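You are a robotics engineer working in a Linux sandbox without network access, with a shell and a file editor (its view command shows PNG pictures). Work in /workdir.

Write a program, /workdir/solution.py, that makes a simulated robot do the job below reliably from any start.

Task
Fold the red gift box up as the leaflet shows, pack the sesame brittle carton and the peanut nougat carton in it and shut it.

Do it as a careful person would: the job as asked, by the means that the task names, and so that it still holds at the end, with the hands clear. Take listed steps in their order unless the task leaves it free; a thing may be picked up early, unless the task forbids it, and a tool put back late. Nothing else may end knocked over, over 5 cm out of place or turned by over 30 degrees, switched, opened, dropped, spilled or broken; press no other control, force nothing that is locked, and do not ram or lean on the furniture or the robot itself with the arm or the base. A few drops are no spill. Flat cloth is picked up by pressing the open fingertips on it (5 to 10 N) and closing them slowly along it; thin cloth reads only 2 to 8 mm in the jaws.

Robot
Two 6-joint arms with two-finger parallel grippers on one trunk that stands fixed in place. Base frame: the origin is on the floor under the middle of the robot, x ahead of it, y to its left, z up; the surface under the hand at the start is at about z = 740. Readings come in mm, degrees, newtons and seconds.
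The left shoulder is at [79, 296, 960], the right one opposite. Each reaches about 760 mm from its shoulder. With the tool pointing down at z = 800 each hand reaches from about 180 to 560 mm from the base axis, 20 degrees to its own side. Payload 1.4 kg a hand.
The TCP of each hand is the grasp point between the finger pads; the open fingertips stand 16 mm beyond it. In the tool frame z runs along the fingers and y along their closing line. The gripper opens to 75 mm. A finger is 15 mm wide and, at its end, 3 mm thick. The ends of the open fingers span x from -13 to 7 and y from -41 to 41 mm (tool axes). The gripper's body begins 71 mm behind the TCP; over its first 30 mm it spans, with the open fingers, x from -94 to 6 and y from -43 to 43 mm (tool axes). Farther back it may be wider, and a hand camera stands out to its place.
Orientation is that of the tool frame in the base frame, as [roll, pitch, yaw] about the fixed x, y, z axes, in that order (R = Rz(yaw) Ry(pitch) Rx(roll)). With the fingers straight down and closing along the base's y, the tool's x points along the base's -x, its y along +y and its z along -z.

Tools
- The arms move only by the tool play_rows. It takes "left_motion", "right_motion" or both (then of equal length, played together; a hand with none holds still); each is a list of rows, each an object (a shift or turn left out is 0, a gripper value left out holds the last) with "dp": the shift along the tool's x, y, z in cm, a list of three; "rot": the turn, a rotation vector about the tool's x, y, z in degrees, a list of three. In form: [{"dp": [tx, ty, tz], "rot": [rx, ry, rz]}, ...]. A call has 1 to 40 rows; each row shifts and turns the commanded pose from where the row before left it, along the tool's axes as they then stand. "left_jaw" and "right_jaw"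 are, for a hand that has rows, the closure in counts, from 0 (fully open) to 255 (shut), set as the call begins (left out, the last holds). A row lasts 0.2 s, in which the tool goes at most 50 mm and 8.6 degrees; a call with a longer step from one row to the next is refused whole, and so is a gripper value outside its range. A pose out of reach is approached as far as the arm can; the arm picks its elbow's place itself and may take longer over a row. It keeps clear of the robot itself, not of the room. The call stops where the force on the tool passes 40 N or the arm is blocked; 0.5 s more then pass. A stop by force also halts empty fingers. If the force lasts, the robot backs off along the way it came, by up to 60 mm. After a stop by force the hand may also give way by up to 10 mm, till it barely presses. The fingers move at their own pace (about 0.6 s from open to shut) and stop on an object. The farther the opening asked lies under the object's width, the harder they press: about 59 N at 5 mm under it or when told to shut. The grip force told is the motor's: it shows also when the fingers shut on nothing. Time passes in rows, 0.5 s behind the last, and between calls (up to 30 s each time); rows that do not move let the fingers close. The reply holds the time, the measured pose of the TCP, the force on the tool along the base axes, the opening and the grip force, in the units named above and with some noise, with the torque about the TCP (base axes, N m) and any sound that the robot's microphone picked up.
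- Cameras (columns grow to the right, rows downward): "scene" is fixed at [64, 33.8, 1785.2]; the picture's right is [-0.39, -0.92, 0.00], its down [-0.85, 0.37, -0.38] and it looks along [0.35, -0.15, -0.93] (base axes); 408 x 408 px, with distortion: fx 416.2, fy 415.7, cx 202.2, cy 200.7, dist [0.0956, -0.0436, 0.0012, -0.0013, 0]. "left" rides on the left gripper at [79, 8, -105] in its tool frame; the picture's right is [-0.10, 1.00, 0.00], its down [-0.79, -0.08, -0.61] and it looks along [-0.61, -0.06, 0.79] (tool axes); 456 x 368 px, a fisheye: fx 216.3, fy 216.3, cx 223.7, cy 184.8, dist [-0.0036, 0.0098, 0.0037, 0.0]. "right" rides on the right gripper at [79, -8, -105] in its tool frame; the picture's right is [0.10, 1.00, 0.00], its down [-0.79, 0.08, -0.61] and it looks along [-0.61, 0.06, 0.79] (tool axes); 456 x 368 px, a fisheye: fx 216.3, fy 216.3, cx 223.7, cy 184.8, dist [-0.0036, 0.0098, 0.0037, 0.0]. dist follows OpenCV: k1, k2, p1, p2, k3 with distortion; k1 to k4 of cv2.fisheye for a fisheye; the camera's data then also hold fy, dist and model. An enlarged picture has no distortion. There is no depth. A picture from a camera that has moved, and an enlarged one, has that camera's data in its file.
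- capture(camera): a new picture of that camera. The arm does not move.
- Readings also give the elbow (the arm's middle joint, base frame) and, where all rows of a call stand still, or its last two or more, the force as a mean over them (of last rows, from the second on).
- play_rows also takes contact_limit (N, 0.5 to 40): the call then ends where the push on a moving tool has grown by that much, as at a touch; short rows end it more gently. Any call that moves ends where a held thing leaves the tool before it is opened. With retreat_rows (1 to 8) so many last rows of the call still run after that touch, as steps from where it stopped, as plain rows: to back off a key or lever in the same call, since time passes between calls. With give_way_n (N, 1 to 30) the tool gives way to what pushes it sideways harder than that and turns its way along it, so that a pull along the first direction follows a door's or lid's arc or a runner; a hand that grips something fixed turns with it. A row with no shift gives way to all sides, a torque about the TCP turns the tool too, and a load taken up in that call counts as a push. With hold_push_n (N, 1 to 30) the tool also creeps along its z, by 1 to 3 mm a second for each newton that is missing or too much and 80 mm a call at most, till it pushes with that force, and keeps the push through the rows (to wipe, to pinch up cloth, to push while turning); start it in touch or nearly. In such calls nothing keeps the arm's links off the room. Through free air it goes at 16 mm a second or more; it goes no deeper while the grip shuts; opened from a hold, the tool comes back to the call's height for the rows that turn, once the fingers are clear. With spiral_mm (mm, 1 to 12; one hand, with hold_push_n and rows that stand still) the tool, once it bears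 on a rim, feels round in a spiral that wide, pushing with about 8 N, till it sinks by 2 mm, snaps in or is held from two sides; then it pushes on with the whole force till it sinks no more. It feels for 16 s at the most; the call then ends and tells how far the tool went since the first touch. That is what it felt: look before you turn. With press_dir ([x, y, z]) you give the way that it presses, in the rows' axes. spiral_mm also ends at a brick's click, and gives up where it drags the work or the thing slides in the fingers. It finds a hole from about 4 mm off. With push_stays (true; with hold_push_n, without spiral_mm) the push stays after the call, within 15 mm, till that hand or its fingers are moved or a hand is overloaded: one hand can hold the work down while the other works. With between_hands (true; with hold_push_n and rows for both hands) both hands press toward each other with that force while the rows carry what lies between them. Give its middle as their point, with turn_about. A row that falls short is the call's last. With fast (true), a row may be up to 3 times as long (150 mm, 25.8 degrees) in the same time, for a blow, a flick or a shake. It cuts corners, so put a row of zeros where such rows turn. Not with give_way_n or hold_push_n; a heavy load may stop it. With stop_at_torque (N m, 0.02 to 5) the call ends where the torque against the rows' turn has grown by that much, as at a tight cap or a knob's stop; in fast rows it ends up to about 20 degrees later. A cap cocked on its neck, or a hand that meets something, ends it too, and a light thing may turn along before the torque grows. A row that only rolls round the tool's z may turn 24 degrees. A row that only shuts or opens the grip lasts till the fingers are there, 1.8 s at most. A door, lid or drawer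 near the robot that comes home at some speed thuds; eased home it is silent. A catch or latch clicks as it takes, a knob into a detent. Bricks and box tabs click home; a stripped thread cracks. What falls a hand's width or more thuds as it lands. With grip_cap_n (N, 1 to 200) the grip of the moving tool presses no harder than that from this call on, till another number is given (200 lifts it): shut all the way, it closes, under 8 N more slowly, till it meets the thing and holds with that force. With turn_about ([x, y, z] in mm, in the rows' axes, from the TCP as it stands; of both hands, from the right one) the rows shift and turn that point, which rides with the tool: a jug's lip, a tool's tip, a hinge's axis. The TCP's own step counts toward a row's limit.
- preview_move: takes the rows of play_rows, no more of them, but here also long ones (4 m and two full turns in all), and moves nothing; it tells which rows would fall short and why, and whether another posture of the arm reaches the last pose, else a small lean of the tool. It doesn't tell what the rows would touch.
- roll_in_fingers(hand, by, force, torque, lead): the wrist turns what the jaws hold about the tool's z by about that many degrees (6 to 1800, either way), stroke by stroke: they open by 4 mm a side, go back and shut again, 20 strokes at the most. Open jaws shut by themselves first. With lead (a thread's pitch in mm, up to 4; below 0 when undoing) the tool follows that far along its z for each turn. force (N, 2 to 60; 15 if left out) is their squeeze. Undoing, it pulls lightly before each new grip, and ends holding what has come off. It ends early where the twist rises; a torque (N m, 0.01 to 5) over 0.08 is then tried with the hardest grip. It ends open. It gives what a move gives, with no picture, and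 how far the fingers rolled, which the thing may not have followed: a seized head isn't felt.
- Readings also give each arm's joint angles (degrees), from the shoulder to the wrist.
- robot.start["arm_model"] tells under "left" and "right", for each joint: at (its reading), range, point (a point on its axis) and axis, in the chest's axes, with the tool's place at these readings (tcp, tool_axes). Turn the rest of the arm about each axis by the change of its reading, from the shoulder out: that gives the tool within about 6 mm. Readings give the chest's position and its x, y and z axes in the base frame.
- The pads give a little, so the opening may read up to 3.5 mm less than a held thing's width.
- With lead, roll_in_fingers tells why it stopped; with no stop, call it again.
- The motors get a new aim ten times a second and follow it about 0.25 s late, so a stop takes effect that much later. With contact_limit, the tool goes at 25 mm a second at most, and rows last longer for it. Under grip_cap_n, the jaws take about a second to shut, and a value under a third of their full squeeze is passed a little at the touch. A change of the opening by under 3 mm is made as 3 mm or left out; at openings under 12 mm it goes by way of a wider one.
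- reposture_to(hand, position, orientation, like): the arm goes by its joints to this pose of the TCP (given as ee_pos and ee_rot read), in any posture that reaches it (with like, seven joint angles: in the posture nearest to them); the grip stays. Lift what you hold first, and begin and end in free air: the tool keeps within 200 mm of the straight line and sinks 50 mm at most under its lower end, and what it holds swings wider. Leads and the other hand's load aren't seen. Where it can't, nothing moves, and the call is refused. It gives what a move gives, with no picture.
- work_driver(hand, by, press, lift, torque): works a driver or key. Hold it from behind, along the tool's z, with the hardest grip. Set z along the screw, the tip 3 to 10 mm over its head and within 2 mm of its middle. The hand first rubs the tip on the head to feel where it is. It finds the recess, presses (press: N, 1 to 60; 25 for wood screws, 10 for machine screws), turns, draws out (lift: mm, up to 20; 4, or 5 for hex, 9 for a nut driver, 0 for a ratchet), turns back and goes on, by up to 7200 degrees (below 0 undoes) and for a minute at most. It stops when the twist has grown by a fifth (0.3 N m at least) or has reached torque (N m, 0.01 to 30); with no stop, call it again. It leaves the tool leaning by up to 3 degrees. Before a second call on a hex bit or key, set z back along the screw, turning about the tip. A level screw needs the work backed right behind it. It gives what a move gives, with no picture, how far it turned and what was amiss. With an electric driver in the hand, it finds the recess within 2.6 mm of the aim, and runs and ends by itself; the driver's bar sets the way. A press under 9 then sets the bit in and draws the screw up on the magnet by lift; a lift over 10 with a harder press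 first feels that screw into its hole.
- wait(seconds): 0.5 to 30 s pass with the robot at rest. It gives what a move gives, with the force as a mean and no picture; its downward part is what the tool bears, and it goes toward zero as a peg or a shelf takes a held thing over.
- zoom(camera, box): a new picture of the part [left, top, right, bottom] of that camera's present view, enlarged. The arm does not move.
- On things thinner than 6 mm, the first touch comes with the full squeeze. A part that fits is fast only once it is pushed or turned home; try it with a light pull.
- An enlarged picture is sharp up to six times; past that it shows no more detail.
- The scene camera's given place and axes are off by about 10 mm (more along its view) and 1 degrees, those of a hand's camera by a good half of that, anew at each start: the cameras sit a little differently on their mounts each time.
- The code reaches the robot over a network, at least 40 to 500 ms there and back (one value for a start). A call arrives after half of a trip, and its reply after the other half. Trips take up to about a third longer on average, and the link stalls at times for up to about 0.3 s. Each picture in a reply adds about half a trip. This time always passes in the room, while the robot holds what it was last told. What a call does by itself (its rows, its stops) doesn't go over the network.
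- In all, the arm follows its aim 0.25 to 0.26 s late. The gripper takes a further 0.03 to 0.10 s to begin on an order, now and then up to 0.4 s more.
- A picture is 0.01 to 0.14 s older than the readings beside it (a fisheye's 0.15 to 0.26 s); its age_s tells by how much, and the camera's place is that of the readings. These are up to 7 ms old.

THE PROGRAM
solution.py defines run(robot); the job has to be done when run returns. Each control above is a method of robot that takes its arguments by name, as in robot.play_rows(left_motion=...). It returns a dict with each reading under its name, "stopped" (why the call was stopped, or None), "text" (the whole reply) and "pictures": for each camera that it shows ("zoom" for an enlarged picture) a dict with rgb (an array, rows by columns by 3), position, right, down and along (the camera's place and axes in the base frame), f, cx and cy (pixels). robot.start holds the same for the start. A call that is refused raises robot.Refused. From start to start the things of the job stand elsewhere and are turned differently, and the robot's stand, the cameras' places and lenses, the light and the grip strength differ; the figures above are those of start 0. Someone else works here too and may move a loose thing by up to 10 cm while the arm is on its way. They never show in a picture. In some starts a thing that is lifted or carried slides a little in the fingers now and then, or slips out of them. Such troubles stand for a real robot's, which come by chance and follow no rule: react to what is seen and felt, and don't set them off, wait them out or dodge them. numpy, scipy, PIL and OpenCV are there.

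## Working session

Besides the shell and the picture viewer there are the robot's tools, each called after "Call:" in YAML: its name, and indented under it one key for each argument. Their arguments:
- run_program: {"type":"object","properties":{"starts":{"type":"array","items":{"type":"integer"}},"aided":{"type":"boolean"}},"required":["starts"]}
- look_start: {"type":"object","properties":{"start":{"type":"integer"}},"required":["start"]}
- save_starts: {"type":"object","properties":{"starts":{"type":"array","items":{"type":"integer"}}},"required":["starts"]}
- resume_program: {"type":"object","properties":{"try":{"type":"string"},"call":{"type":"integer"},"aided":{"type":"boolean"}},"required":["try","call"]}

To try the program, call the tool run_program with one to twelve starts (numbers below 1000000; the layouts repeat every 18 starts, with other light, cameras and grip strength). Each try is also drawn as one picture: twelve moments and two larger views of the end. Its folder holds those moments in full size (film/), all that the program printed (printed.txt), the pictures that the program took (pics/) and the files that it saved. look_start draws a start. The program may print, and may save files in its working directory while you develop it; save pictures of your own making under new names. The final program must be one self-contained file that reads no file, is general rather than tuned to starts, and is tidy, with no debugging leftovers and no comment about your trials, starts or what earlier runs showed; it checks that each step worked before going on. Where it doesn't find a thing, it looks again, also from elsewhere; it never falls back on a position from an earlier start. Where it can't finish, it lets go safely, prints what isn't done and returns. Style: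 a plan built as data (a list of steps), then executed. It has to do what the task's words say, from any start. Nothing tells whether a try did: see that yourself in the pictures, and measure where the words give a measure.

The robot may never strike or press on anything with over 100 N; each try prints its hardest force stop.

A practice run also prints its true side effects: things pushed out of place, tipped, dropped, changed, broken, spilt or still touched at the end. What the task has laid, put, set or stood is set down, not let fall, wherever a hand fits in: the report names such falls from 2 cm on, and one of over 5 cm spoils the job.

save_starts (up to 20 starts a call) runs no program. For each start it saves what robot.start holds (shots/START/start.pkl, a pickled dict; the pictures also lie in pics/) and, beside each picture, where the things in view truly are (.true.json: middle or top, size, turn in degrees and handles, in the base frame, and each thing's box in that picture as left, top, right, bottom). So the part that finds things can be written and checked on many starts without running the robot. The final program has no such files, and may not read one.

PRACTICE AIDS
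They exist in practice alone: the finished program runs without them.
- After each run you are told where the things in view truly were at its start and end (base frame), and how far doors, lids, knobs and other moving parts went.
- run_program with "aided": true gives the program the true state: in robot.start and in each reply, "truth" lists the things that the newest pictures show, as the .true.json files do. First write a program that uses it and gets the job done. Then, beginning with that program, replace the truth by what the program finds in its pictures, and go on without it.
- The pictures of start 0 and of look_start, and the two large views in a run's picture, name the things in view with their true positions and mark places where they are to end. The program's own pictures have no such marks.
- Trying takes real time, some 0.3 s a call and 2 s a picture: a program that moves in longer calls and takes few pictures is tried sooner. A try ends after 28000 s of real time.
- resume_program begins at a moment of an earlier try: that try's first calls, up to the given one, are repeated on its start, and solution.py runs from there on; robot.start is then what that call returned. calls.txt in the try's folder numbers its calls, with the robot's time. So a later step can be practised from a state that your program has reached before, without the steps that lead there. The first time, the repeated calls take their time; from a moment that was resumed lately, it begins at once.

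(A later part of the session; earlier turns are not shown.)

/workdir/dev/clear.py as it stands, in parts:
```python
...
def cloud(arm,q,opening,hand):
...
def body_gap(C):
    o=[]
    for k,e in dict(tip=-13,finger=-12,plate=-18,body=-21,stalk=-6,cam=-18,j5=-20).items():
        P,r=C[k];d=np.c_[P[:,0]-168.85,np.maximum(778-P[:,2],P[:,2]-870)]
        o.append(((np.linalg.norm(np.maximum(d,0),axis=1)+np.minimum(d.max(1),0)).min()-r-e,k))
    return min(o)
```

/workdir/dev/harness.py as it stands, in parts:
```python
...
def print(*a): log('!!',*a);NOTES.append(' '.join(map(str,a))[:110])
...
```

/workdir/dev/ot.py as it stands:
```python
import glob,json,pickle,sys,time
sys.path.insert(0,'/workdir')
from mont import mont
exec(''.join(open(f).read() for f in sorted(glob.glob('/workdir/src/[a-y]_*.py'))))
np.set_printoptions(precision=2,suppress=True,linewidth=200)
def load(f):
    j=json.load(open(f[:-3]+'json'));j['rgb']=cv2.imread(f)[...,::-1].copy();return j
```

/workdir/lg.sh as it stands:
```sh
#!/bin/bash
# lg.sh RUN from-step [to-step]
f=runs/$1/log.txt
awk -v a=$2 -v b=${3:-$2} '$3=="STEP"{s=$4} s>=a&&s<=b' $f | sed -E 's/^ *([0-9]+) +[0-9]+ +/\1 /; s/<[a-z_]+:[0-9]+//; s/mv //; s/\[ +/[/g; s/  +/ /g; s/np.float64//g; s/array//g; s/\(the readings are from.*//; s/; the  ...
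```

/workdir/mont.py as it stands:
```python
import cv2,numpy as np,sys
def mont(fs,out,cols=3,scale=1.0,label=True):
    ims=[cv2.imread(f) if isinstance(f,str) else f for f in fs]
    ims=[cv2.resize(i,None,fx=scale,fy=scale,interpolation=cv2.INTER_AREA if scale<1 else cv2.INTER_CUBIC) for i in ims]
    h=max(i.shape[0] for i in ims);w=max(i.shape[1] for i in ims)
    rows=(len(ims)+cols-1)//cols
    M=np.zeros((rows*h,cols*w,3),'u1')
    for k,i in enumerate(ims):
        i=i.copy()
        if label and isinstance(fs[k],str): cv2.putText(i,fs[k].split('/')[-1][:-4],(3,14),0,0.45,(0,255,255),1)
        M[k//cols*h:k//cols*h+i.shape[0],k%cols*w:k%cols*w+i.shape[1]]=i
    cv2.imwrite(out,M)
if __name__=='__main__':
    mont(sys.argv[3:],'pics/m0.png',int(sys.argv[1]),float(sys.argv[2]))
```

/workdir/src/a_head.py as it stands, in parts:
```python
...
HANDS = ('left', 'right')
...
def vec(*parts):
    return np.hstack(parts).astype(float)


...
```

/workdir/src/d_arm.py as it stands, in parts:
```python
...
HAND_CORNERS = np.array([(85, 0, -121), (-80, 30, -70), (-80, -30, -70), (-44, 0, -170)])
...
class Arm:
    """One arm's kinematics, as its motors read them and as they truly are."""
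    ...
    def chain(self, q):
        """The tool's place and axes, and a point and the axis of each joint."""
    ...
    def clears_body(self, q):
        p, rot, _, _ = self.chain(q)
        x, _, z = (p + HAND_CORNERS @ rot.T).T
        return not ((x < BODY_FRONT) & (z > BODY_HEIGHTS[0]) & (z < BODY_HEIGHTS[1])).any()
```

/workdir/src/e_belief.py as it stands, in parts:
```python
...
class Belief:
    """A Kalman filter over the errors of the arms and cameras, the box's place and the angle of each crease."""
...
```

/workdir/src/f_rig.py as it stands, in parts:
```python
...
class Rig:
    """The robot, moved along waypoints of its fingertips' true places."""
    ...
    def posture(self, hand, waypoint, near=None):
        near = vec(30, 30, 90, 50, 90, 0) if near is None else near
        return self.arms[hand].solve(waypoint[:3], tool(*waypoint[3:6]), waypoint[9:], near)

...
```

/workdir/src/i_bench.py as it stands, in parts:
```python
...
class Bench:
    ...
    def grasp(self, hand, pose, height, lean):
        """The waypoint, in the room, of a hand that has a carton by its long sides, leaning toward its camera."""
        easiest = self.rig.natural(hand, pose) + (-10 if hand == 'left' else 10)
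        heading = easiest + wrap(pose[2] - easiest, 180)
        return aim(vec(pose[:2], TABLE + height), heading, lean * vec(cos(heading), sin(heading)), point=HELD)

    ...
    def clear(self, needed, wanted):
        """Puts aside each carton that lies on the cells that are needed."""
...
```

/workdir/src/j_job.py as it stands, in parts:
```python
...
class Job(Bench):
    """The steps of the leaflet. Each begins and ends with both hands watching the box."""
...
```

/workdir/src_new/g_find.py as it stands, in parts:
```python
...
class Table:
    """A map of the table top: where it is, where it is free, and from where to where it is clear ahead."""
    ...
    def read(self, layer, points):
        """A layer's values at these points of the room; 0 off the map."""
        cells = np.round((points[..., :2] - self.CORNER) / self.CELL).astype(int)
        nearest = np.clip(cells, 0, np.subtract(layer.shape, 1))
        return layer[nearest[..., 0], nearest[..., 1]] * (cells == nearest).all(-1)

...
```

```bash
cd /workdir; cat dev/prev.py | head -60; cat dev/fitbody3.py | head -60; cat dev/dry.py; cat dev/dry2.sh; grep -rl "preview" runs/*/printed.txt runs/*/calls.txt 2>/dev/null | head
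```

```text
import re
def run(robot):
    real=Rig(robot);real.move({h:[aim((320,s*250,950),180)] for h,s in zip(HANDS,(1,-1))},rest=2)
    REC=[];OP={h:75 for h in HANDS};TH=[1.5]
    def call(self,control,**k):
        for h in HANDS:
            if h+'_jaw' in k: OP[h]=max(TH[0],75*(1-k[h+'_jaw']/255))
            self.reading[h+'_opening']=OP[h];self.reading[h+'_grip_force']=50
        self.reading['text']='click';self.reading['stopped']=None;return self.reading
    Rig.call=call;_j=Rig.joints;Rig.joints=lambda s,h:s.planned[h] if h in s.planned else _j(s,h)
    _row=Rig.row;ROWS={};_move=Rig.move
    def row(s,h,w): r=_row(s,h,w);ROWS[h].append(s.sent[h]);return r
    def move(s,paths,**k):
        for h in HANDS: ROWS[h]=[]
        _move(s,paths,**k);n=max(map(len,ROWS.values()));c=caller()
        for i in range(n-1,-1,-3): REC.append((c,{h:ROWS[h][i] if ROWS[h] else s.sent[h] for h in HANDS}))
        m=len(range(n-1,-1,-3));REC[-m:]=REC[-m:][::-1]
    Rig.row,Rig.move=row,move
    def look(s,hands=HANDS,drift=2,expect=None):
        for f,a in(expect or {}).items(): s.belief.assume(f,a,1)
        s.moved=0;return [None]
    Job.look=look;Rig.shot=lambda *a:None;Rig.learn_fingers=lambda *a:2;Belief.put_in_room=lambda *a:None
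    for x,y,yaw in BOXES:
        job=Job(robot);b=job.belief;b.mean[b.BOX]=x,y,yaw;job.watch();C={CARTONS[0]:vec(x+200,y+175,0),CARTONS[1]:vec(x+200,y+240,0)}
        job.cartons={n:(p,CARTON) for n,p in C.items()};globals()['seek_carton']=lambda s,n,t:(C[n],CARTON)
        def fc(n,shots=()): job.cartons[n]=(vec(x,y,0),CARTON)
        job.find_carton=fc;job.arrange=lambda *a:None;log('BOX',x,y,yaw)
        for st in make_plan()[1:]:
            REC.clear();TH[0]=38 if 'pack' in st.name else 1.5
            try: ex=st.action(job);job.watch();job.look(expect=ex)
            except Setback as e: log(st.name,'SETBACK',e);job.watch();continue
            W={}
            for i in range(0,len(REC),14):
                part=REC[i:i+14];M={}
                for h in HANDS:
                    P=[real.sent[h]]+[r[1][h] for r in part]
                    M[h+'_motion']=[{'dp':((q[0]-p[0])@p[1]/10).tolist(),'rot':rotvec(p[1].T@q[1]).tolist()} for p,q in zip(P,P[1:])]
                try: t=robot.preview_move(**M)['text']
                except robot.Refused as e: log('refused',e);continue
                if 'short' in t or 'body' in t: log('  ',st.name,sorted({r[0] for r in part}),t[:420].replace('\n',' '))
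    _print('done')
BOXES=[(290,0,-90),(320,0,-90),(350,0,-90),(400,0,-90)]
exec(open('/workdir/dev/fitbody2.py').read().split('def sd')[0])
im=np.full((700,1100,3),255,'u1');col={'tip':(0,0,0),'finger':(0,0,0),'plate':(255,0,0),'body':(0,160,0),'stalk':(200,0,200),'cam':(0,0,255),'j5':(0,160,255),'j4':(160,160,0)}
for k in ['j4','j5','body','plate','finger','tip','stalk','cam']:
  for c in C:
    P,r=c[k]
    for p in P:
        cv2.circle(im,(int(p[0]*2),int((1080-p[2])*2)),max(1,int(r*2)),col[k],1)
        if 860<p[2]<935: cv2.circle(im,(int(600+p[0]*1.5),int((200-p[1])*1.5)),max(1,int(r*1.5)),col[k],1)
for x in(100,150,200): cv2.line(im,(2*x,0),(2*x,700),(128,128,128));cv2.line(im,(int(600+1.5*x),0),(int(600+1.5*x),700),(128,128,128))
for z in(800,850,900,950): cv2.line(im,(0,(1080-z)*2),(600,(1080-z)*2),(128,128,128));cv2.putText(im,str(z),(0,(1080-z)*2),0,.5,(0,0,0))
cv2.imwrite('/workdir/pics/m0.png',im)
exec(open('/workdir/dev/ot.py').read());exec(open('/workdir/dev/clear.py').read())
class Fake:
    start=pickle.load(open('/workdir/shots/14/start.pkl','rb'))
    class Refused(Exception): pass
LOG=[];OP={h:75 for h in HANDS};TH=[1.5]
def call(self,control,**k):
    for h in HANDS:
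        if h+'_jaw' in k: OP[h]=max(TH[0],75*(1-k[h+'_jaw']/255))
        self.reading[h+'_opening']=OP[h];self.reading[h+'_grip_force']=50
    self.clicks+=k.get('grip_cap_n')==7;self.reading['text']='click';self.reading['stopped']=None;return self.reading
Rig.call=call
_j=Rig.joints
Rig.joints=lambda s,h:s.planned[h] if h in s.planned else _j(s,h)
_row=Rig.step;CMD={h:{} for h in HANDS};ROWS={h:[] for h in HANDS}
def row(s,h,w,ro):
    r=_row(s,h,w,ro);ROWS[h].append(s.planned[h].copy());a=s.arms[h];q=s.planned[h];p,R,P,Z=a.chain(q);CMD[h][tuple(q)]=np.clip(q+np.cross(Z,p+R@w[9:]-P)@w[6:9]/STIFFNESS,*a.limits.T)
    if np.linalg.norm(r[0])>50 or np.linalg.norm(r[1])>8.6: print('   LONG ROW',h,np.round(w[:6]),np.linalg.norm(r[0]),np.linalg.norm(r[1]))
    return r
Rig.step=row
_move=Rig.move
def move(s,paths,**k):
    for h in HANDS: ROWS[h]=[]
    _move(s,paths,**k);n=max(map(len,ROWS.values()));f=sys._getframe(1)
    while f.f_code.co_name in('go','both','carry','jaws','<dictcomp>','attempt'): f=f.f_back
    for i in range(n): LOG.append(('%s:%d'%(f.f_code.co_name,f.f_lineno),{h:(ROWS[h][i] if ROWS[h] else s.planned[h],OP[h]) for h in HANDS},list(paths)))
Rig.move=move
def look(s,hands=HANDS,drift=2,expect=None,spread=1):
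    for f,a in(expect or {}).items(): s.belief.assume(f,a,1)
    s.moved=0;return [None]
Job.look=look;Rig.shot=lambda *a:None;Rig.learn_fingers=lambda *a:None;Belief.put_in_room=lambda *a:None
def dry(x,y,yaw,only=None,lim=6):
    job=Job(Fake);b=job.belief;g=job.rig;print('=== box',x,y,yaw)
    for h in HANDS: g.arms[h].error[:]=0
    b.mean[b.BOX]=x-40*(yaw==0),y,yaw or -94;job.watch();C={CARTONS[0]:vec(x+150,y+175,0),CARTONS[1]:vec(x+120,y+240,0)}
    job.cartons={n:(p,CARTON) for n,p in C.items()};globals()['seek_carton']=lambda s,n,t:(C[n],CARTON)
    def fc(n,shots=()): job.cartons[n]=(vec(x,y,0),CARTON)
    job.find_carton=fc
    PLAN=make_plan()
    for st in PLAN[1:]:
        if only and not any(o in n.name for o in only for n in PLAN[PLAN.index(st):]): break
        LOG.clear();S0=b.shape;TH[0]=38 if 'pack' in st.name else 59 if 'lift the f' in st.name else 51 if 'lift a w' in st.name else 1.5
        try:
            if yaw==0:
                goal=vec(min(st.place.x,x+26*(st.place.yaw<-100)) if b.angle('back')<9 else st.place.x,y,st.place.yaw);goal[0]=max(goal[0],x-100+st.place.inset) if x>390 else goal[0]
                if np.abs(goal-b.pose).max()>1: job.drag(goal);b.mean[b.BOX]=goal;job.watch()
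            (b.assume('back',78,1) if 'roll the l' in st.name else 0);ex=st.action(job);job.watch();job.look(expect=ex)
        except Setback as e: print(st.name,'SETBACK',e);job.watch();continue
        if only and not any(o in st.name for o in only): continue
        S1=b.shape;W={}
        def put(k,v,tag):
            if v<W.get(k,(lim,))[0]: W[k]=(v,tag)
        for tag,Q,moving in LOG[::2]:
            Cl={h:cloud(g.arms[h],*Q[h],h) for h in HANDS};Cm={h:cloud(g.arms[h],CMD[h].get(tuple(Q[h][0]),Q[h][0]),Q[h][1],h) for h in HANDS}
            d=min(hand_gap(Cl['left'],Cl['right']),hand_gap(Cm['left'],Cm['right']));put('hands',d[0]-12,tag+'(%s-%s)'%d[1:])
            for h in moving: d=body_gap(Cm[h]);put(h[0]+' BODY',d[0]-20,tag+'(%s)'%d[1])
            for h in moving:
                q=Q[h][0];L=g.arms[h].limits;r=np.minimum(q-L[:,0],L[:,1]-q);put(h[0]+' J%d'%(1+r.argmin()),r.min(),tag);put(h[0]+' ELBOW-35',q[2]-35,tag);put(h[0]+' 70-LAG',70-np.linalg.norm(g.arms[h].chain(q)[0]-g.arms[h].chain(CMD[h].get(tuple(q),q))[0]),tag)
                A,B=box_gaps(Cl[h],b,S0,lim),box_gaps(Cl[h],b,S1,lim)
                for k in A:
                    if k in B: put(h[0]+' %s/%s'%k,max(A[k],B[k]),tag)
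        print(st.name,len(LOG),'|','; '.join('%s=%.0f@%s'%(k,*v) for k,v in W.items()),flush=True)
if __name__=='__main__':
    for a in sys.argv[1].split('/'): dry(*map(float,a.split(',')),only=sys.argv[2:])
python3 dev/dry.py $1 "${@:2}" | sed -E 's/(; )?[lr] (tip|finger)\/[a-z ]+=-?[0-9]+@[a-z_]+:[0-9]+//g' | grep -v '| $'
runs/004_start14/calls.txt
runs/057_start3/calls.txt
runs/058_start3/calls.txt
```

```bash
cd /workdir; cat dev/clear.py; cat dev/fitbody.py | head -30;  cat dev/fitbody2.py | head -30; cat dev/ot.py; ls runs/058_start3; head -c 2500 runs/058_start3/log.txt; cat dev/probe.py | head -40
```

```text
from scipy.spatial import cKDTree
def _seg(a,b,gap=7):
    a,b=vec(a),vec(b);return np.linspace(a,b,max(2,int(np.linalg.norm(b-a)/gap)+1))
_PROF=[(6.5,-62),(6.5,16),(-4,16),(-14,2),(-30,-18),(-48,-34),(-65,-43),(-90,-50),(-94,-62)]
_FP=np.vstack([_seg(a,b,5) for a,b in zip(_PROF[:-1],_PROF[1:])]+[_seg((-20,-10),(-20,-60)),_seg((-50,-40),(-50,-60))])
_FT=np.interp(-_FP[:,1],[-16,0,15,35,55,70],[3,5.5,8,15,23,24])
_PLATE=np.vstack([_seg((x,-43,z),(x,43,z),10) for x in(-94,-60,-25,7) for z in(-62,-95)]+[_seg((-94,y,z),(7,y,z),10) for y in(-43,43) for z in(-62,-95)])
def cloud(arm,q,opening,hand):
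    p,R,P,Z=arm.true_chain(q);parts={}
    f=np.vstack([np.c_[_FP[:,0],s*(opening/2+t),_FP[:,1]] for s in(-1,1) for t in(0*_FT,_FT)])
    parts['tip']=(f[f[:,2]>-10]@R.T+p,0);parts['finger']=(f[f[:,2]<=-10]@R.T+p,0);parts['plate']=(_PLATE@R.T+p,0)
    parts['body']=(_seg((-44,0,-110),(-44,0,-190),12)@R.T+p,29);parts['stalk']=(_seg((-10,0,-123),(70,0,-121),8)@R.T+p,5)
    parts['cam']=(vec(85,8 if hand=='left' else -8,-121)[None]@R.T+p,20)
    c=p+R@vec(-44,0,-166);d=unit(P[4]-c);up=unit(P[3]-c+d*25)
    parts['j5']=(np.array([c+d*50+up*5,c+d*64+up*5]),38);parts['j4']=(P[3][None],42);parts['fore']=(_seg(P[3]+unit(P[2]-P[3])*40,P[2],20),42)
    return parts
def hand_gap(A,B):
    best=(1e9,)
    for n,(P,r) in A.items():
        for m,(Q,s) in B.items():
            d=np.sqrt(((P[:,None]-Q[None])**2).sum(-1).min())-r-s
            if d<best[0]: best=(d,n,m)
    return best
def box_gaps(parts,b,shape=None,lim=12):
    shape=shape or b.shape;out={}
    for n,(P,r) in parts.items():
        X=b.to_box(P)
        if n!='tip' and X[:,2].min()-r<lim: out[n,'table']=X[:,2].min()-r
        for name,O,R,t in zip(NAMES,OUTLINES,shape.rot,shape.shift):
            if abs(R[2,2]-1)<1e-3 and abs(t[2])<1: continue
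            x=(X-t)@R;E=np.roll(O,-1,0)-O;N=unit(np.c_[E[:,1],-E[:,0]])
            side=np.maximum(0,(x[:,:2]@N.T-(O*N).sum(1)).max(1));d=np.hypot(side,x[:,2]-.8).min()-r-.8
            if d<lim: out[n,name]=d
    return out

def body_gap(C):
    o=[]
    for k,e in dict(tip=-13,finger=-12,plate=-18,body=-21,stalk=-6,cam=-18,j5=-20).items():
        P,r=C[k];d=np.c_[P[:,0]-168.85,np.maximum(778-P[:,2],P[:,2]-870)]
        o.append(((np.linalg.norm(np.maximum(d,0),axis=1)+np.minimum(d.max(1),0)).min()-r-e,k))
    return min(o)
exec(open('/workdir/dev/ot.py').read());exec(open('/workdir/dev/clear.py').read())
import re,collections
OUT,A=pickle.load(open('/workdir/runs/058_start3/probe.pkl','rb'))
arms={}
for h in HANDS: a=arms[h]=Arm.__new__(Arm);a.__dict__.update(A[h])
D=collections.defaultdict(list);why=collections.Counter()
for kind,Q,t in OUT:
    m=re.search(r'row (\d+)[\d, ]*\(row \d+: ([^;]*);',t)
    why[kind,m and m.group(2),m and m.group(1)=='1']+=1
    if m and int(m.group(1))>1: D[kind,m.group(2)].append({h:Q[h][int(m.group(1))-1] for h in Q})
print(why)
pickle.dump(dict(D),open('/workdir/dev/bound.pkl','wb'))
B=D['body',"the arm would meet the robot's body"]
for q in B[:25]:
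    p,R,P,Z=arms['right'].chain(q['right']);C=cloud(arms['right'],q['right'],75,'right')
    print(p.round(),'j4',P[3].round(),'j5',P[4].round(),'body',(p+R@vec(-44,0,-130)).round(),{k:int(v[0][:,0].min()-v[1]) for k,v in C.items()})
exec(open('/workdir/dev/ot.py').read());exec(open('/workdir/dev/clear.py').read())
from scipy.optimize import least_squares
OUT,A=pickle.load(open('/workdir/runs/058_start3/probe.pkl','rb'));D=pickle.load(open('/workdir/dev/bound.pkl','rb'))
arms={}
for h in HANDS: a=arms[h]=Arm.__new__(Arm);a.__dict__.update(A[h])
B=D['body',"the arm would meet the robot's body"]
C=[cloud(arms['right'],q['right'],75,'right') for q in B];K=[k for k in C[0]]
def sd(P,X0,Z0,Z1):
    d=np.c_[P[:,0]-X0,np.maximum(Z0-P[:,2],P[:,2]-Z1)]
    return (np.linalg.norm(np.maximum(d,0),axis=1)+np.minimum(d.max(1),0)).min()
def each(x): return np.array([[sd(c[k][0],*x[:3])-c[k][1]-x[3+i] for i,k in enumerate(K)] for c in C])
def res(x): return np.r_[each(x).min(1),0.2*x[3:]]
best=min((least_squares(res,np.r_[148,z0,z1,np.zeros(len(K))],loss="soft_l1",f_scale=3,bounds=(np.r_[100,600,840,[-25]*len(K)],np.r_[170,830,900,[25]*len(K)])) for z0 in(740,790) for z1 in(865,)),key=lambda r:r.cost)
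x=best.x;e=each(x);print(x[:3],dict(zip(K,x[3:].round())),np.percentile(e.min(1),[2,10,50,90,98]),np.bincount(e.argmin(1)))
for i in np.argsort(-np.abs(e.min(1)))[:8]: print(K[e[i].argmin()],e[i].min().round(),arms['right'].chain(B[i]['right'])[0].round())
P=D['arms','the arm would meet the other arm'];import collections;G=collections.defaultdict(list)
for q in P:
    d=hand_gap(*[cloud(arms[h],q[h],75,h) for h in HANDS]);G[tuple(sorted(d[1:]))].append(round(d[0]))
for k,v in G.items(): print(k,sorted(v))
import glob,json,pickle,sys,time
sys.path.insert(0,'/workdir')
from mont import mont
exec(''.join(open(f).read() for f in sorted(glob.glob('/workdir/src/[a-y]_*.py'))))
np.set_printoptions(precision=2,suppress=True,linewidth=200)
def load(f):
    j=json.load(open(f[:-3]+'json'));j['rgb']=cv2.imread(f)[...,::-1].copy();return j
calls.txt
film
film.png
log.txt
pics
printed.txt
probe.pkl
solution.py
   1    3   mv   l[340 330 210] d[-2 -1  1] F[0 0 0] o75.0 r[ 340 -330  210] d[ 0 -2 -3] F[0 0 0] o75.0  

import re
def run(robot):
    rig=Rig(robot);rig.move({h:[aim((340,s*330,950),180)] for h,s in zip(HANDS,(1,-1))},rest=2)
    rng=np.random.default_rng(1);OUT=[];t0=time.time()
    for a in rig.arms.values(): a.error[:]=0
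    def rows(h,P):
        P=[rig.sent[h]]+P
        return [{'dp':((q[0]-p[0])@p[1]/10).tolist(),'rot':rotvec(p[1].T@q[1]).tolist()} for p,q in zip(P,P[1:])]
    def track(h,w,step,n):
        Q=[];q=None
        for i in range(n):
            q=rig.posture(h,shifted(w,*step*i),q)
            if q is None or rig.arms[h].room(q)<2: break
            Q.append(q)
        return Q
    def ask(kind,Q):
        n=min(map(len,Q.values()))
        if n<8: return 0
        try: t=robot.preview_move(**{h+'_motion':rows(h,[rig.arms[h].chain(q)[:2] for q in Q[h][:n]]) for h in Q})['text']
        except robot.Refused as e: log('refused',e);return 0
        OUT.append((kind,{h:np.array(Q[h][:n]) for h in Q},t));return 1
    n=0
    while n<350:
        lean=rng.uniform([-50,-50],[15,25])
        if np.linalg.norm(lean)>58: continue
        w=aim((rng.uniform(330,400)-2.2*lean[0]*0.8,rng.uniform(-200,50),rng.uniform(745,900)),rng.uniform(120,320),lean)
        n+=ask('body',{'right':track('right',w,vec(-6,0,0),40)})
    n=0
    while n<500:
        Q={}
        for h,s in zip(HANDS,(1,-1)):
            lean=rng.uniform([-35,-5],[15,40])*[1,s]
            w=aim((rng.uniform(290,480),s*rng.uniform(100,130),745+rng.uniform(0,1)**2*130),180+s*rng.uniform(-130,30),lean)
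            Q[h]=track(h,w,vec(0,-s*4,0),40)
        n+=ask('arms',Q)
    pickle.dump((OUT,{h:a.__dict__ for h,a in rig.arms.items()}),open('probe.pkl','wb'));_print('done',time.time()-t0)
```

```bash
cd /workdir; cat > dev/b1.py <<'E'
exec(open('/workdir/dev/ot.py').read());exec(open('/workdir/dev/clear.py').read())
def rigfrom(run,k):
    d=pickle.load(open('/workdir/runs/%s/ck_%02d.pkl'%(run,k),'rb'))
    rig=Rig.__new__(Rig);rig.__dict__.update(d['rig']);rig.arms={}
    for h in HANDS: a=rig.arms[h]=Arm.__new__(Arm);a.__dict__.update(d['arms'][h])
    b=rig.belief=Belief.__new__(Belief);b.__dict__.update(d['belief']);b.arms=rig.arms
    for h in HANDS: rig.arms[h].error=b.mean[b.ARM[h]]
    job=Job.__new__(Job);job.__dict__.update(d['job']);job.rig,job.belief,job.go=rig,b,rig.go
    job.table=Table.__new__(Table);job.table.__dict__.update(d['table']);return job
if __name__=='__main__':
  for run,pose in(('072_start10',vec(248,166.4,59.3)),('072_start1',vec(200,253,9.5))):
    j=rigfrom(run,4);a=j.rig.arms['left'];print(a.error,j.cartons)
    for z in(50,42,37,9):
        w=j.grasp('left',pose,z,14);q,ok=j.rig.posture('left',w);p,R,_,_=a.chain(q)
        print(z,w[3],p.round(),(p+HAND_CORNERS@R.T).round().tolist(),body_gap(cloud(a,q,62,'left')),a.clears_body(q))
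  OUT,A=pickle.load(open('/workdir/runs/058_start3/probe.pkl','rb'));D=pickle.load(open('/workdir/dev/bound.pkl','rb'))
  a=Arm.__new__(Arm);a.__dict__.update(A['right']);B=D['body',"the arm would meet the robot's body"]
  print(len(B),np.mean([a.clears_body(q['right']) for q in B]),{k:len(v) for k,v in D.items()})
  for q in B:
    if a.clears_body(q['right']):
        p,R,_,_=a.chain(q['right']);print(p.round(),(p+HAND_CORNERS@R.T).round().tolist(),body_gap(cloud(a,q['right'],75,'right')))
  print(OUT[0][2]);print(OUT[-1][2]);print([t for _,_,t in OUT if 'short' not in t][:2])
E
python3 dev/b1.py | cut -c1-420 | head -70
```

```text
[-0.01 -0.15 -0.45 -1.6   0.68 -3.16 -1.8  -3.65 -0.18 -0.16 -0.75 -0.    5.54 -0.34 -1.8   0.25 -0.04 -0.28] {'sesame brittle': (array([246.13, 167.58,  59.26]), array([112.,  40.,  18.])), 'peanut nougat': (array([ 458.11,  290.11, -150.43]), array([112.,  40.,  18.]))}
50 59.3 [242. 175. 802.] [[298.0, 273.0, 898.0], [244.0, 106.0, 889.0], [191.0, 134.0, 892.0], [250.0, 171.0, 978.0]] (np.float64(13.562331508407883), 'finger') True
42 59.3 [241. 175. 794.] [[298.0, 273.0, 889.0], [244.0, 106.0, 880.0], [191.0, 134.0, 884.0], [250.0, 171.0, 970.0]] (np.float64(9.307072326200881), 'finger') True
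37 59.3 [241. 175. 789.] [[298.0, 273.0, 884.0], [244.0, 106.0, 875.0], [191.0, 134.0, 879.0], [250.0, 172.0, 964.0]] (np.float64(9.309261894389891), 'finger') True
9 59.3 [241. 176. 761.] [[297.0, 273.0, 856.0], [243.0, 107.0, 847.0], [190.0, 135.0, 850.0], [249.0, 172.0, 936.0]] (np.float64(6.700150978134076), 'finger') True
[ -0.41  -0.15  -0.12   6.39   0.49  -0.25  12.24  -5.26  -3.64   0.11  -0.61   0.    -4.78  -3.51 -10.07  -0.53   0.24   0.21] {'sesame brittle': (array([ 262.27,  251.66, -170.55]), array([112.,  40.,  18.])), 'peanut nougat': (array([ 397.6 ,  272.98, -149.53]), array([112.,  40.,  18.]))}
50 189.5 [213. 245. 811.] [[94.0, 232.0, 897.0], [259.0, 289.0, 902.0], [269.0, 230.0, 906.0], [197.0, 254.0, 986.0]] (np.float64(10.803377807654954), 'finger') True
42 189.5 [213. 245. 803.] [[93.0, 232.0, 889.0], [259.0, 289.0, 894.0], [268.0, 230.0, 898.0], [197.0, 254.0, 978.0]] (np.float64(10.808643685446185), 'finger') True
37 189.5 [213. 245. 798.] [[93.0, 232.0, 884.0], [259.0, 289.0, 888.0], [268.0, 230.0, 892.0], [197.0, 254.0, 973.0]] (np.float64(10.812345143960613), 'finger') False
9 189.5 [212. 245. 769.] [[93.0, 232.0, 855.0], [258.0, 289.0, 860.0], [268.0, 230.0, 864.0], [196.0, 254.0, 944.0]] (np.float64(-12.328608835005525), 'cam') False
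275 0.7709090909090909 {('body', "the arm would meet the robot's body"): 275, ('arms', 'the arm would meet the other arm'): 93}
[ 175. -195.  880.] [[124.0, -296.0, 976.0], [211.0, -144.0, 971.0], [255.0, -182.0, 955.0], [214.0, -222.0, 1049.0]] (np.float64(13.84573818753097), 'tip')
[ 250. -125.  788.] [[333.0, -179.0, 898.0], [189.0, -84.0, 870.0], [231.0, -42.0, 859.0], [255.0, -83.0, 959.0]] (np.float64(-1.6937785094255844), 'finger')
[220. -10. 858.] [[240.0, -148.0, 908.0], [130.0, -12.0, 922.0], [175.0, 7.0, 957.0], [148.0, -93.0, 995.0]] (np.float64(-1.6476583559701794), 'finger')
[ 274. -182.  859.] [[210.0, -283.0, 946.0], [180.0, -126.0, 874.0], [217.0, -110.0, 919.0], [135.0, -169.0, 965.0]] (np.float64(3.657049425167486), 'finger')
[217. -75. 843.] [[199.0, -210.0, 900.0], [169.0, -41.0, 937.0], [227.0, -44.0, 949.0], [181.0, -125.0, 1007.0]] (np.float64(-1.2354257050623119), 'finger')
[266.   5. 791.] [[194.0, -55.0, 905.0], [193.0, 87.0, 802.0], [238.0, 101.0, 839.0], [153.0, 76.0, 905.0]] (np.float64(-1.3461717144700636), 'body')
[ 230. -124.  797.] [[180.0, -195.0, 916.0], [222.0, -34.0, 861.0], [277.0, -57.0, 871.0], [221.0, -73.0, 965.0]] (np.float64(2.999931263447735), 'finger')
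[186.  24. 891.] [[208.0, -120.0, 918.0], [107.0, 14.0, 967.0], [156.0, 28.0, 998.0], [132.0, -77.0, 1024.0]] (np.float64(-1.8805609122039186), 'tip')
[ 183. -155.  891.] [[108.0, -164.0, 1018.0], [251.0, -227.0, 940.0], [209.0, -260.0, 912.0], [192.0, -273.0, 1021.0]] (np.float64(-0.8736033223140112), 'tip')
[ 182. -129.  868.] [[111.0, -178.0, 988.0], [270.0, -175.0, 915.0], [245.0, -218.0, 882.0], [230.0, -247.0, 988.0]] (np.float64(-3.678794489571544), 'finger')
[216. -16. 868.] [[86.0, -48.0, 931.0], [255.0, -96.0, 934.0], [238.0, -124.0, 884.0], [167.0, -156.0, 963.0]] (np.float64(2.319604029561418), 'finger')
[225. -85. 854.] [[202.0, -202.0, 942.0], [142.0, -40.0, 912.0], [192.0, -27.0, 943.0], [136.0, -99.0, 1005.0]] (np.float64(-0.9678152590918216), 'finger')
[ 184. -112.  779.] [[97.0, -133.0, 896.0], [265.0, -138.0, 849.0], [246.0, -190.0, 825.0], [216.0, -192.0, 931.0]] (np.float64(-5.089957560593632), 'finger')
[ 265. -165.  838.] [[194.0, -274.0, 908.0], [182.0, -103.0, 874.0], [223.0, -102.0, 918.0], [137.0, -159.0, 958.0]] (np.float64(3.9881225453092384), 'finger')
[225.  52. 861.] [[137.0, -7.0, 963.0], [180.0, 148.0, 892.0], [227.0, 140.0, 928.0], [138.0, 128.0, 992.0]] (np.float64(-1.3032176517798177), 'finger')
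[282.  34. 796.] [[313.0, -77.0, 889.0], [184.0, 36.0, 848.0], [220.0, 72.0, 879.0], [202.0, -16.0, 944.0]] (np.float64(-1.8772474266537245), 'finger')
[ 195. -106.  823.] [[128.0, -206.0, 909.0], [233.0, -66.0, 918.0], [273.0, -108.0, 900.0], [224.0, -149.0, 990.0]] (np.float64(-2.851642837977465), 'finger')
[207. -38. 821.] [[220.0, -134.0, 933.0], [180.0, 34.0, 901.0], [240.0, 36.0, 896.0], [220.0, -11.0, 994.0]] (np.float64(-1.424262495580109), 'finger')
[ 278. -141.  774.] [[315.0, -257.0, 858.0], [188.0, -137.0, 837.0], [230.0, -104.0, 865.0], [215.0, -193.0, 929.0]] (np.float64(-1.5961530012727678), 'finger')
[210.  42. 790.] [[133.0, -31.0, 894.0], [240.0, 107.0, 875.0], [280.0, 63.0, 873.0], [222.0, 47.0, 965.0]] (np.float64(-2.2111498846686857), 'finger')
[ 181. -187.  780.] [[84.0, -179.0, 891.0], [245.0, -126.0, 846.0], [256.0, -183.0, 861.0], [204.0, -140.0, 948.0]] (np.float64(-3.75745602756254), 'finger')
[ 311. -133.  806.] [[178.0, -86.0, 851.0], [320.0, -171.0, 909.0], [294.0, -215.0, 878.0], [217.0, -177.0, 947.0]] (np.float64(0.4276685595203844), 'cam')
[ 211. -188.  830.] [[187.0, -274.0, 948.0], [197.0, -105.0, 902.0], [255.0, -119.0, 904.0], [213.0, -150.0, 1002.0]] (np.float64(-1.1749554461607659), 'finger')
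[262. -53. 765.] [[251.0, -197.0, 794.0], [189.0, -42.0, 846.0], [242.0, -41.0, 873.0], [195.0, -135.0, 904.0]] (np.float64(0.03368788973708092), 'finger')
[266.  47. 815.] [[170.0, 8.0, 920.0], [207.0, 140.0, 811.0], [249.0, 150.0, 853.0], [152.0, 144.0, 908.0]] (np.float64(-3.856577487287609), 'j5')
[240. -72. 829.] [[137.0, -157.0, 892.0], [217.0, -2.0, 912.0], [260.0, -38.0, 932.0], [169.0, -64.0, 989.0]] (np.float64(0.9424640307180141), 'finger')
[ 194. -187.  822.] [[166.0, -287.0, 928.0], [236.0, -127.0, 905.0], [281.0, -161.0, 885.0], [257.0, -200.0, 985.0]] (np.float64(-3.64981022465696), 'tip')
[195.  35. 866.] [[133.0, -88.0, 921.0], [198.0, 67.0, 972.0], [249.0, 37.0, 963.0], [189.0, -26.0, 1031.0]] (np.float64(0.38393650995467965), 'tip')
[188.   2. 880.] [[122.0, -20.0, 1010.0], [273.0, -51.0, 927.0], [239.0, -94.0, 902.0], [229.0, -107.0, 1012.0]] (np.float64(-0.5387850016178675), 'tip')
[174. -36. 795.] [[95.0, 5.0, 913.0], [261.0, -9.0, 857.0], [249.0, -66.0, 870.0], [223.0, -10.0, 961.0]] (np.float64(-0.5353431476028447), 'finger')
[249. -62. 797.] [[221.0, -169.0, 895.0], [189.0, 1.0, 866.0], [245.0, 4.0, 886.0], [190.0, -53.0, 962.0]] (np.float64(1.0243780400287221), 'finger')
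[188. -26. 789.] [[121.0, -44.0, 919.0], [248.0, 49.0, 843.0], [277.0, -3.0, 851.0], [237.0, 24.0, 950.0]] (np.float64(-1.964649179374419), 'finger')
[200.  43. 874.] [[196.0, -74.0, 963.0], [129.0, 87.0, 946.0], [184.0, 101.0, 966.0], [142.0, 28.0, 1039.0]] (np.float64(-0.7350499298379987), 'tip')
[ 232. -171.  837.] [[153.0, -258.0, 926.0], [203.0, -91.0, 908.0], [253.0, -115.0, 930.0], [173.0, -144.0, 1000.0]] (np.float64(-0.766290738135126), 'finger')
[ 176. -115.  887.] [[57.0, -117.0, 975.0], [199.0, -20.0, 940.0], [224.0, -64.0, 972.0], [141.0, -24.0, 1033.0]] (np.float64(-1.3906092627752287), 'tip')
[177. -69. 824.] [[85.0, -149.0, 909.0], [244.0, -74.0, 912.0], [256.0, -123.0, 879.0], [208.0, -160.0, 972.0]] (np.float64(0.10356642816813633), 'finger')
[ 170. -200.  772.] [[118.0, -258.0, 898.0], [268.0, -233.0, 810.0], [246.0, -279.0, 780.0], [245.0, -310.0, 886.0]] (np.float64(-0.7842471312263797), 'finger')
[ 187. -184.  868.] [[144.0, -214.0, 1006.0], [258.0, -115.0, 918.0], [286.0, -168.0, 915.0], [265.0, -152.0, 1022.0]] (np.float64(0.0318521029164458), 'tip')
[232. -99. 836.] [[223.0, -241.0, 878.0], [166.0, -82.0, 922.0], [222.0, -79.0, 944.0], [177.0, -171.0, 987.0]] (np.float64(0.6502614157118103), 'finger')
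[ 213. -164.  873.] [[96.0, -244.0, 917.0], [182.0, -95.0, 954.0], [219.0, -135.0, 979.0], [119.0, -156.0, 1021.0]] (np.float64(5.047697092021053), 'finger')
[ 275. -136.  787.] [[267.0, -164.0, 932.0], [188.0, -70.0, 806.0], [237.0, -36.0, 815.0], [190.0, -50.0, 915.0]] (np.float64(4.389448457594085), 'finger')
[ 281. -103.  846.] [[238.0, -159.0, 976.0], [184.0, -51.0, 849.0], [223.0, -15.0, 877.0], [154.0, -51.0, 955.0]] (np.float64(1.1660373477969586), 'plate')
[226.  42. 807.] [[209.0, -81.0, 888.0], [201.0, 94.0, 901.0], [260.0, 86.0, 902.0], [220.0, 20.0, 981.0]] (np.float64(1.556550438663436), 'finger')
[237. -96. 804.] [[137.0, -59.0, 906.0], [272.0, -168.0, 881.0], [230.0, -197.0, 850.0], [187.0, -180.0, 950.0]] (np.float64(2.655105229667896), 'finger')
[ 231. -152.  810.] [[116.0, -199.0, 888.0], [226.0, -64.0, 876.0], [262.0, -103.0, 904.0], [169.0, -97.0, 964.0]] (np.float64(-0.2618461048753318), 'finger')
[186. -51. 882.] [[173.0, -84.0, 1026.0], [95.0, 8.0, 899.0], [140.0, 45.0, 912.0], [90.0, 25.0, 1008.0]] (np.float64(0.4650393473287977), 'tip')
[205. -39. 825.] [[171.0, -67.0, 967.0], [281.0, -118.0, 840.0], [231.0, -147.0, 822.0], [246.0, -176.0, 928.0]] (np.float64(-3.0310109380568804), 'finger')
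[ 246. -115.  799.] [[166.0, -189.0, 899.0], [183.0, -30.0, 828.0], [229.0, -29.0, 866.0], [140.0, -56.0, 926.0]] (np.float64(0.3372151448842544), 'plate')
[ 210. -127.  873.] [[85.0, -198.0, 908.0], [243.0, -161.0, 972.0], [258.0, -205.0, 934.0], [178.0, -245.0, 998.0]] (np.float64(27.372962643994697), 'cam')
[199. -14. 829.] [[120.0, -86.0, 931.0], [237.0, 44.0, 915.0], [274.0, -3.0, 909.0], [218.0, -19.0, 1003.0]] (np.float64(0.7199235989422448), 'finger')
[197. -85. 846.] [[84.0, -96.0, 940.0], [231.0, -4.0, 913.0], [254.0, -55.0, 936.0], [178.0, -22.0, 1009.0]] (np.float64(-0.03702123795130774), 'finger')
[223. -26. 816.] [[160.0, -125.0, 906.0], [219.0, 40.0, 905.0], [271.0, 11.0, 909.0], [208.0, -28.0, 991.0]] (np.float64(-1.272410402460281), 'finger')
[234.  34. 872.] [[124.0, -28.0, 949.0], [184.0, 129.0, 898.0], [222.0, 117.0, 943.0], [121.0, 105.0, 985.0]] (np.float64(-0.5317735922311044), 'finger')
[208. -73. 799.] [[136.0, -33.0, 922.0], [284.0, -112.0, 870.0], [244.0, -157.0, 861.0], [230.0, -124.0, 966.0]] (np.float64(-0.3932988429826594), 'finger')
[206.  13. 812.] [[192.0, -53.0, 944.0], [219.0, 105.0, 872.0], [274.0, 81.0, 866.0], [247.0, 70.0, 973.0]] (np.float64(0.32773434179227934), 'finger')
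[ 296. -191.  770.] [[183.0, -198.0, 865.0], [340.0, -270.0, 834.0], [307.0, -299.0, 793.0], [254.0, -314.0, 889.0]] (np.float64(5.906637437275037), 'cam')
[ 238. -160.  841.] [[108.0, -204.0, 897.0], [217.0, -67.0, 896.0], [246.0, -102.0, 934.0], [143.0, -94.0, 972.0]] (np.float64(2.6846670489505016), 'finger')
[159. -84. 884.] [[96.0, -169.0, 987.0], [244.0, -80.0, 955.0], [254.0, -128.0, 921.0], [230.0, -167.0, 1022.0]] (np.float64(-3.0532509394148803), 'tip')
[216.  29. 864.] [[247.0, -76.0, 963.0], [120.0, 37.0, 919.0], [158.0, 74.0, 946.0], [140.0, -8.0, 1018.0]] (np.float64(0.47967054949879184), 'finger')Traceback (most recent call last):
  File "/workdir/dev/b1.py", line 21, in <module>
    p,R,_,_=a.chain(q['right']);print(p.round(),(p+HAND_CORNERS@R.T).round().tolist(),body_gap(cloud(a,q['right'],75,'right')))
                                ~~~~~^^^^^^^^^^^^^^^^^^^^^^^^^^^^^^^^^^^^^^^^^^^^^^^^^^^^^^^^^^^^^^^^^^^^^^^^^^^^^^^^^^^^^^^^^^
BrokenPipeError: [Errno 32] Broken pipe
```

```bash
cd /workdir; W=200 ./lg.sh 072_start2 0 1 | grep -v "look learn\|learn_arms" | head -40; cat > /tmp/a.py <<'E'
exec(open('/workdir/dev/b1.py').read().split("if __name__")[0])
j=rigfrom('072_start8',1);a=j.rig.arms['left']
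for z in(9,50,110):
    w=j.grasp('left',vec(592,210,120),z,14);q,ok=j.rig.posture('left',w);print(w[3],q,ok,a.limits.T)
E
python3 /tmp/a.py; python3 mont.py 2 2 runs/072_start2/map.png runs/072_start2/film/$(ls runs/072_start2/film | tail -1); ls runs/072_start2/film
```

```text
0 STEP 0 find the blank and the cartons
1 watch:1185 l[-200 -40 210] d[2 -3 -2] F[-1 -2 0] o75.0 r[200 -40 210] d[-1 0 -3] F[1 0 0] o75.0 
8 watch:1185 l[-190 10 190] d[1 -1 0] F[1 2 0] o75.0 r[190 10 190] d[0 0 1] F[-1 2 0] o75.0 
36 watch:1185 l[-250 -139 150] d[1 -1 -1] F[0 3 -1] o75.0 r[44 -78 150] d[-2 0 0] F[-1 1 0] o75.0 
36 carton find_carton:1231 sesame 12 (([377.5, 33. , 173.8]), (18.0)) ([371.0, 37.0, 749.0], -6.0, 0)
36 carton find_carton:1231 peanut 12 (([561.6, 161.8, 149.5]), (18.0)) ([554.0, 164.0, 749.0], 149.0, 0)
37 watch:1185 l[-250 -139 150] d[2 -1 -1] F[-1 3 1] o75.0 r[44 -78 150] d[-2 0 0] F[-2 1 -1] o75.0 
39 look lr 1.00 [439.4 -197. 246. ] (433 -195 -114) 
39 table 292.0 744.0
39 STEP 1 learn how the arms stand
40 take:1291 r[157 -64 190] d[0 -3 -2] F[0 -3 -1] o75.0 
41 take:1292 l[-323 -166 150] d[-1 -1 -3] F[1 -5 -1] o75.0 
42 take:1295 l[-185 -150 108] d[1 -1 -3] F[0 -3 -1] o63.0 
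43 carton take:1298 sesame 1 (([378.4, 33.3, 174.1]), (18.0)) ([371.0, 37.0, 749.0], -6.0, 0)
44 take:1295 l[-186 -149 48] d[1 0 0] F[0 0 1] o63.0 
45 carton take:1298 sesame 1 (([380.5, 32.9, 174.1]), (18.0)) ([371.0, 37.0, 749.0], -6.0, 0)
46 take:1309 l[-186 -147 35] d[1 -3 -2] F[0 0 2] o63.0 
47 take:1310 l[-186 -147 7] d[0 -2 -1] F[-1 0 0] o63.0 
48 take:1312 l[-186 -147 7] d[-1 -2 -3] F[0 -1 2] o37.2 g16 
49 carry:1321 l[-186 -147 39] d[-2 -3 -3] F[1 -1 -2] o37.3 g17 
50 carry:1321 l[-546 -321 39] d[5 -6 -6] F[3 -3 1] o37.3 g16 
51 carry:1321 l[-546 -321 15] d[2 -2 -3] F[-1 1 2] o37.3 g16 
52 carry:1321 l[-546 -321 7] d[-1 -6 1] F[0 -2 9] o37.3 g16 
53 set_down:1331 l[-546 -321 7] d[-3 -4 0] F[0 -1 2] o48.2 
54 set_down:1332 l[-546 -321 107] d[2 -4 -1] F[0 0 -2] o48.2 
55 set_down:1333 l[-546 -321 107] d[1 -3 0] F[0 0 -2] o75.0 
56 carton find_carton:1231 sesame 1 (([361.4, 439.6, -148.2]), (18.0)) ([352.0, 442.0, 751.0], 31.0, 6)
57 clear:1373 l[-323 -166 150] d[2 -2 -2] F[2 -4 -1] o75.0 
58 watch:1185 l[-246 -140 150] d[1 -1 0] F[0 2 1] o75.0 r[47 -77 150] d[0 -1 1] F[-1 2 0] o75.0 
59 take:1291 r[157 -64 190] d[-1 -1 -3] F[0 -3 -1] o75.0 
60 take:1292 l[-323 -166 150] d[-1 -1 -2] F[0 -3 0] o75.0 
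61 take:1295 l[-377 -34 108] d[0 0 -2] F[1 -6 -1] o63.0 
62 carton take:1298 peanut 1 (([561.1, 161. , 149.4]), (18.0)) ([554.0, 164.0, 749.0], 149.0, 0)
63 take:1295 l[-376 -34 48] d[0 1 2] F[0 1 1] o63.0 
64 carton take:1298 peanut 1 (([560., 160., 149.]), (18.0)) ([554.0, 164.0, 749.0], 149.0, 0)
65 take:1309 l[-375 -35 35] d[0 -1 1] F[0 2 2] o63.0 
66 take:1310 l[-375 -35 7] d[0 -2 -1] F[0 0 1] o63.0 
67 take:1312 l[-375 -35 7] d[0 -2 -3] F[0 -3 2] o37.2 g16 
68 carry:1321 l[-375 -35 39] d[2 -5 -8] F[0 -1 -3] o37.2 g16 
69 carry:1321 l[-396 -26 39] d[2 0 0] F[3 -9 -1] o37.2 g17 
120.0 [  9.82  74.58  34.1   61.1   79.89 -51.2 ] True [[-147.  -87.    3.  -87.    3. -117.]
 [ 172.  117.  174.   87.  177.  117.]]
120.0 [  9.8   74.56  24.81  70.41  79.88 -51.23] True [[-147.  -87.    3.  -87.    3. -117.]
 [ 172.  117.  174.   87.  177.  117.]]
120.0 [  9.76  73.42  13.46  80.28  79.93 -51.11] True [[-147.  -87.    3.  -87.    3. -117.]
 [ 172.  117.  174.   87.  177.  117.]]
00_0s.png
01_12s.png
02_35s.png
03_48s.png
04_61s.png
05_81s.png
06_93s.png
07_114s.png
08_128s.png
09_143s.png
10_171s.png
11_191s.png
```

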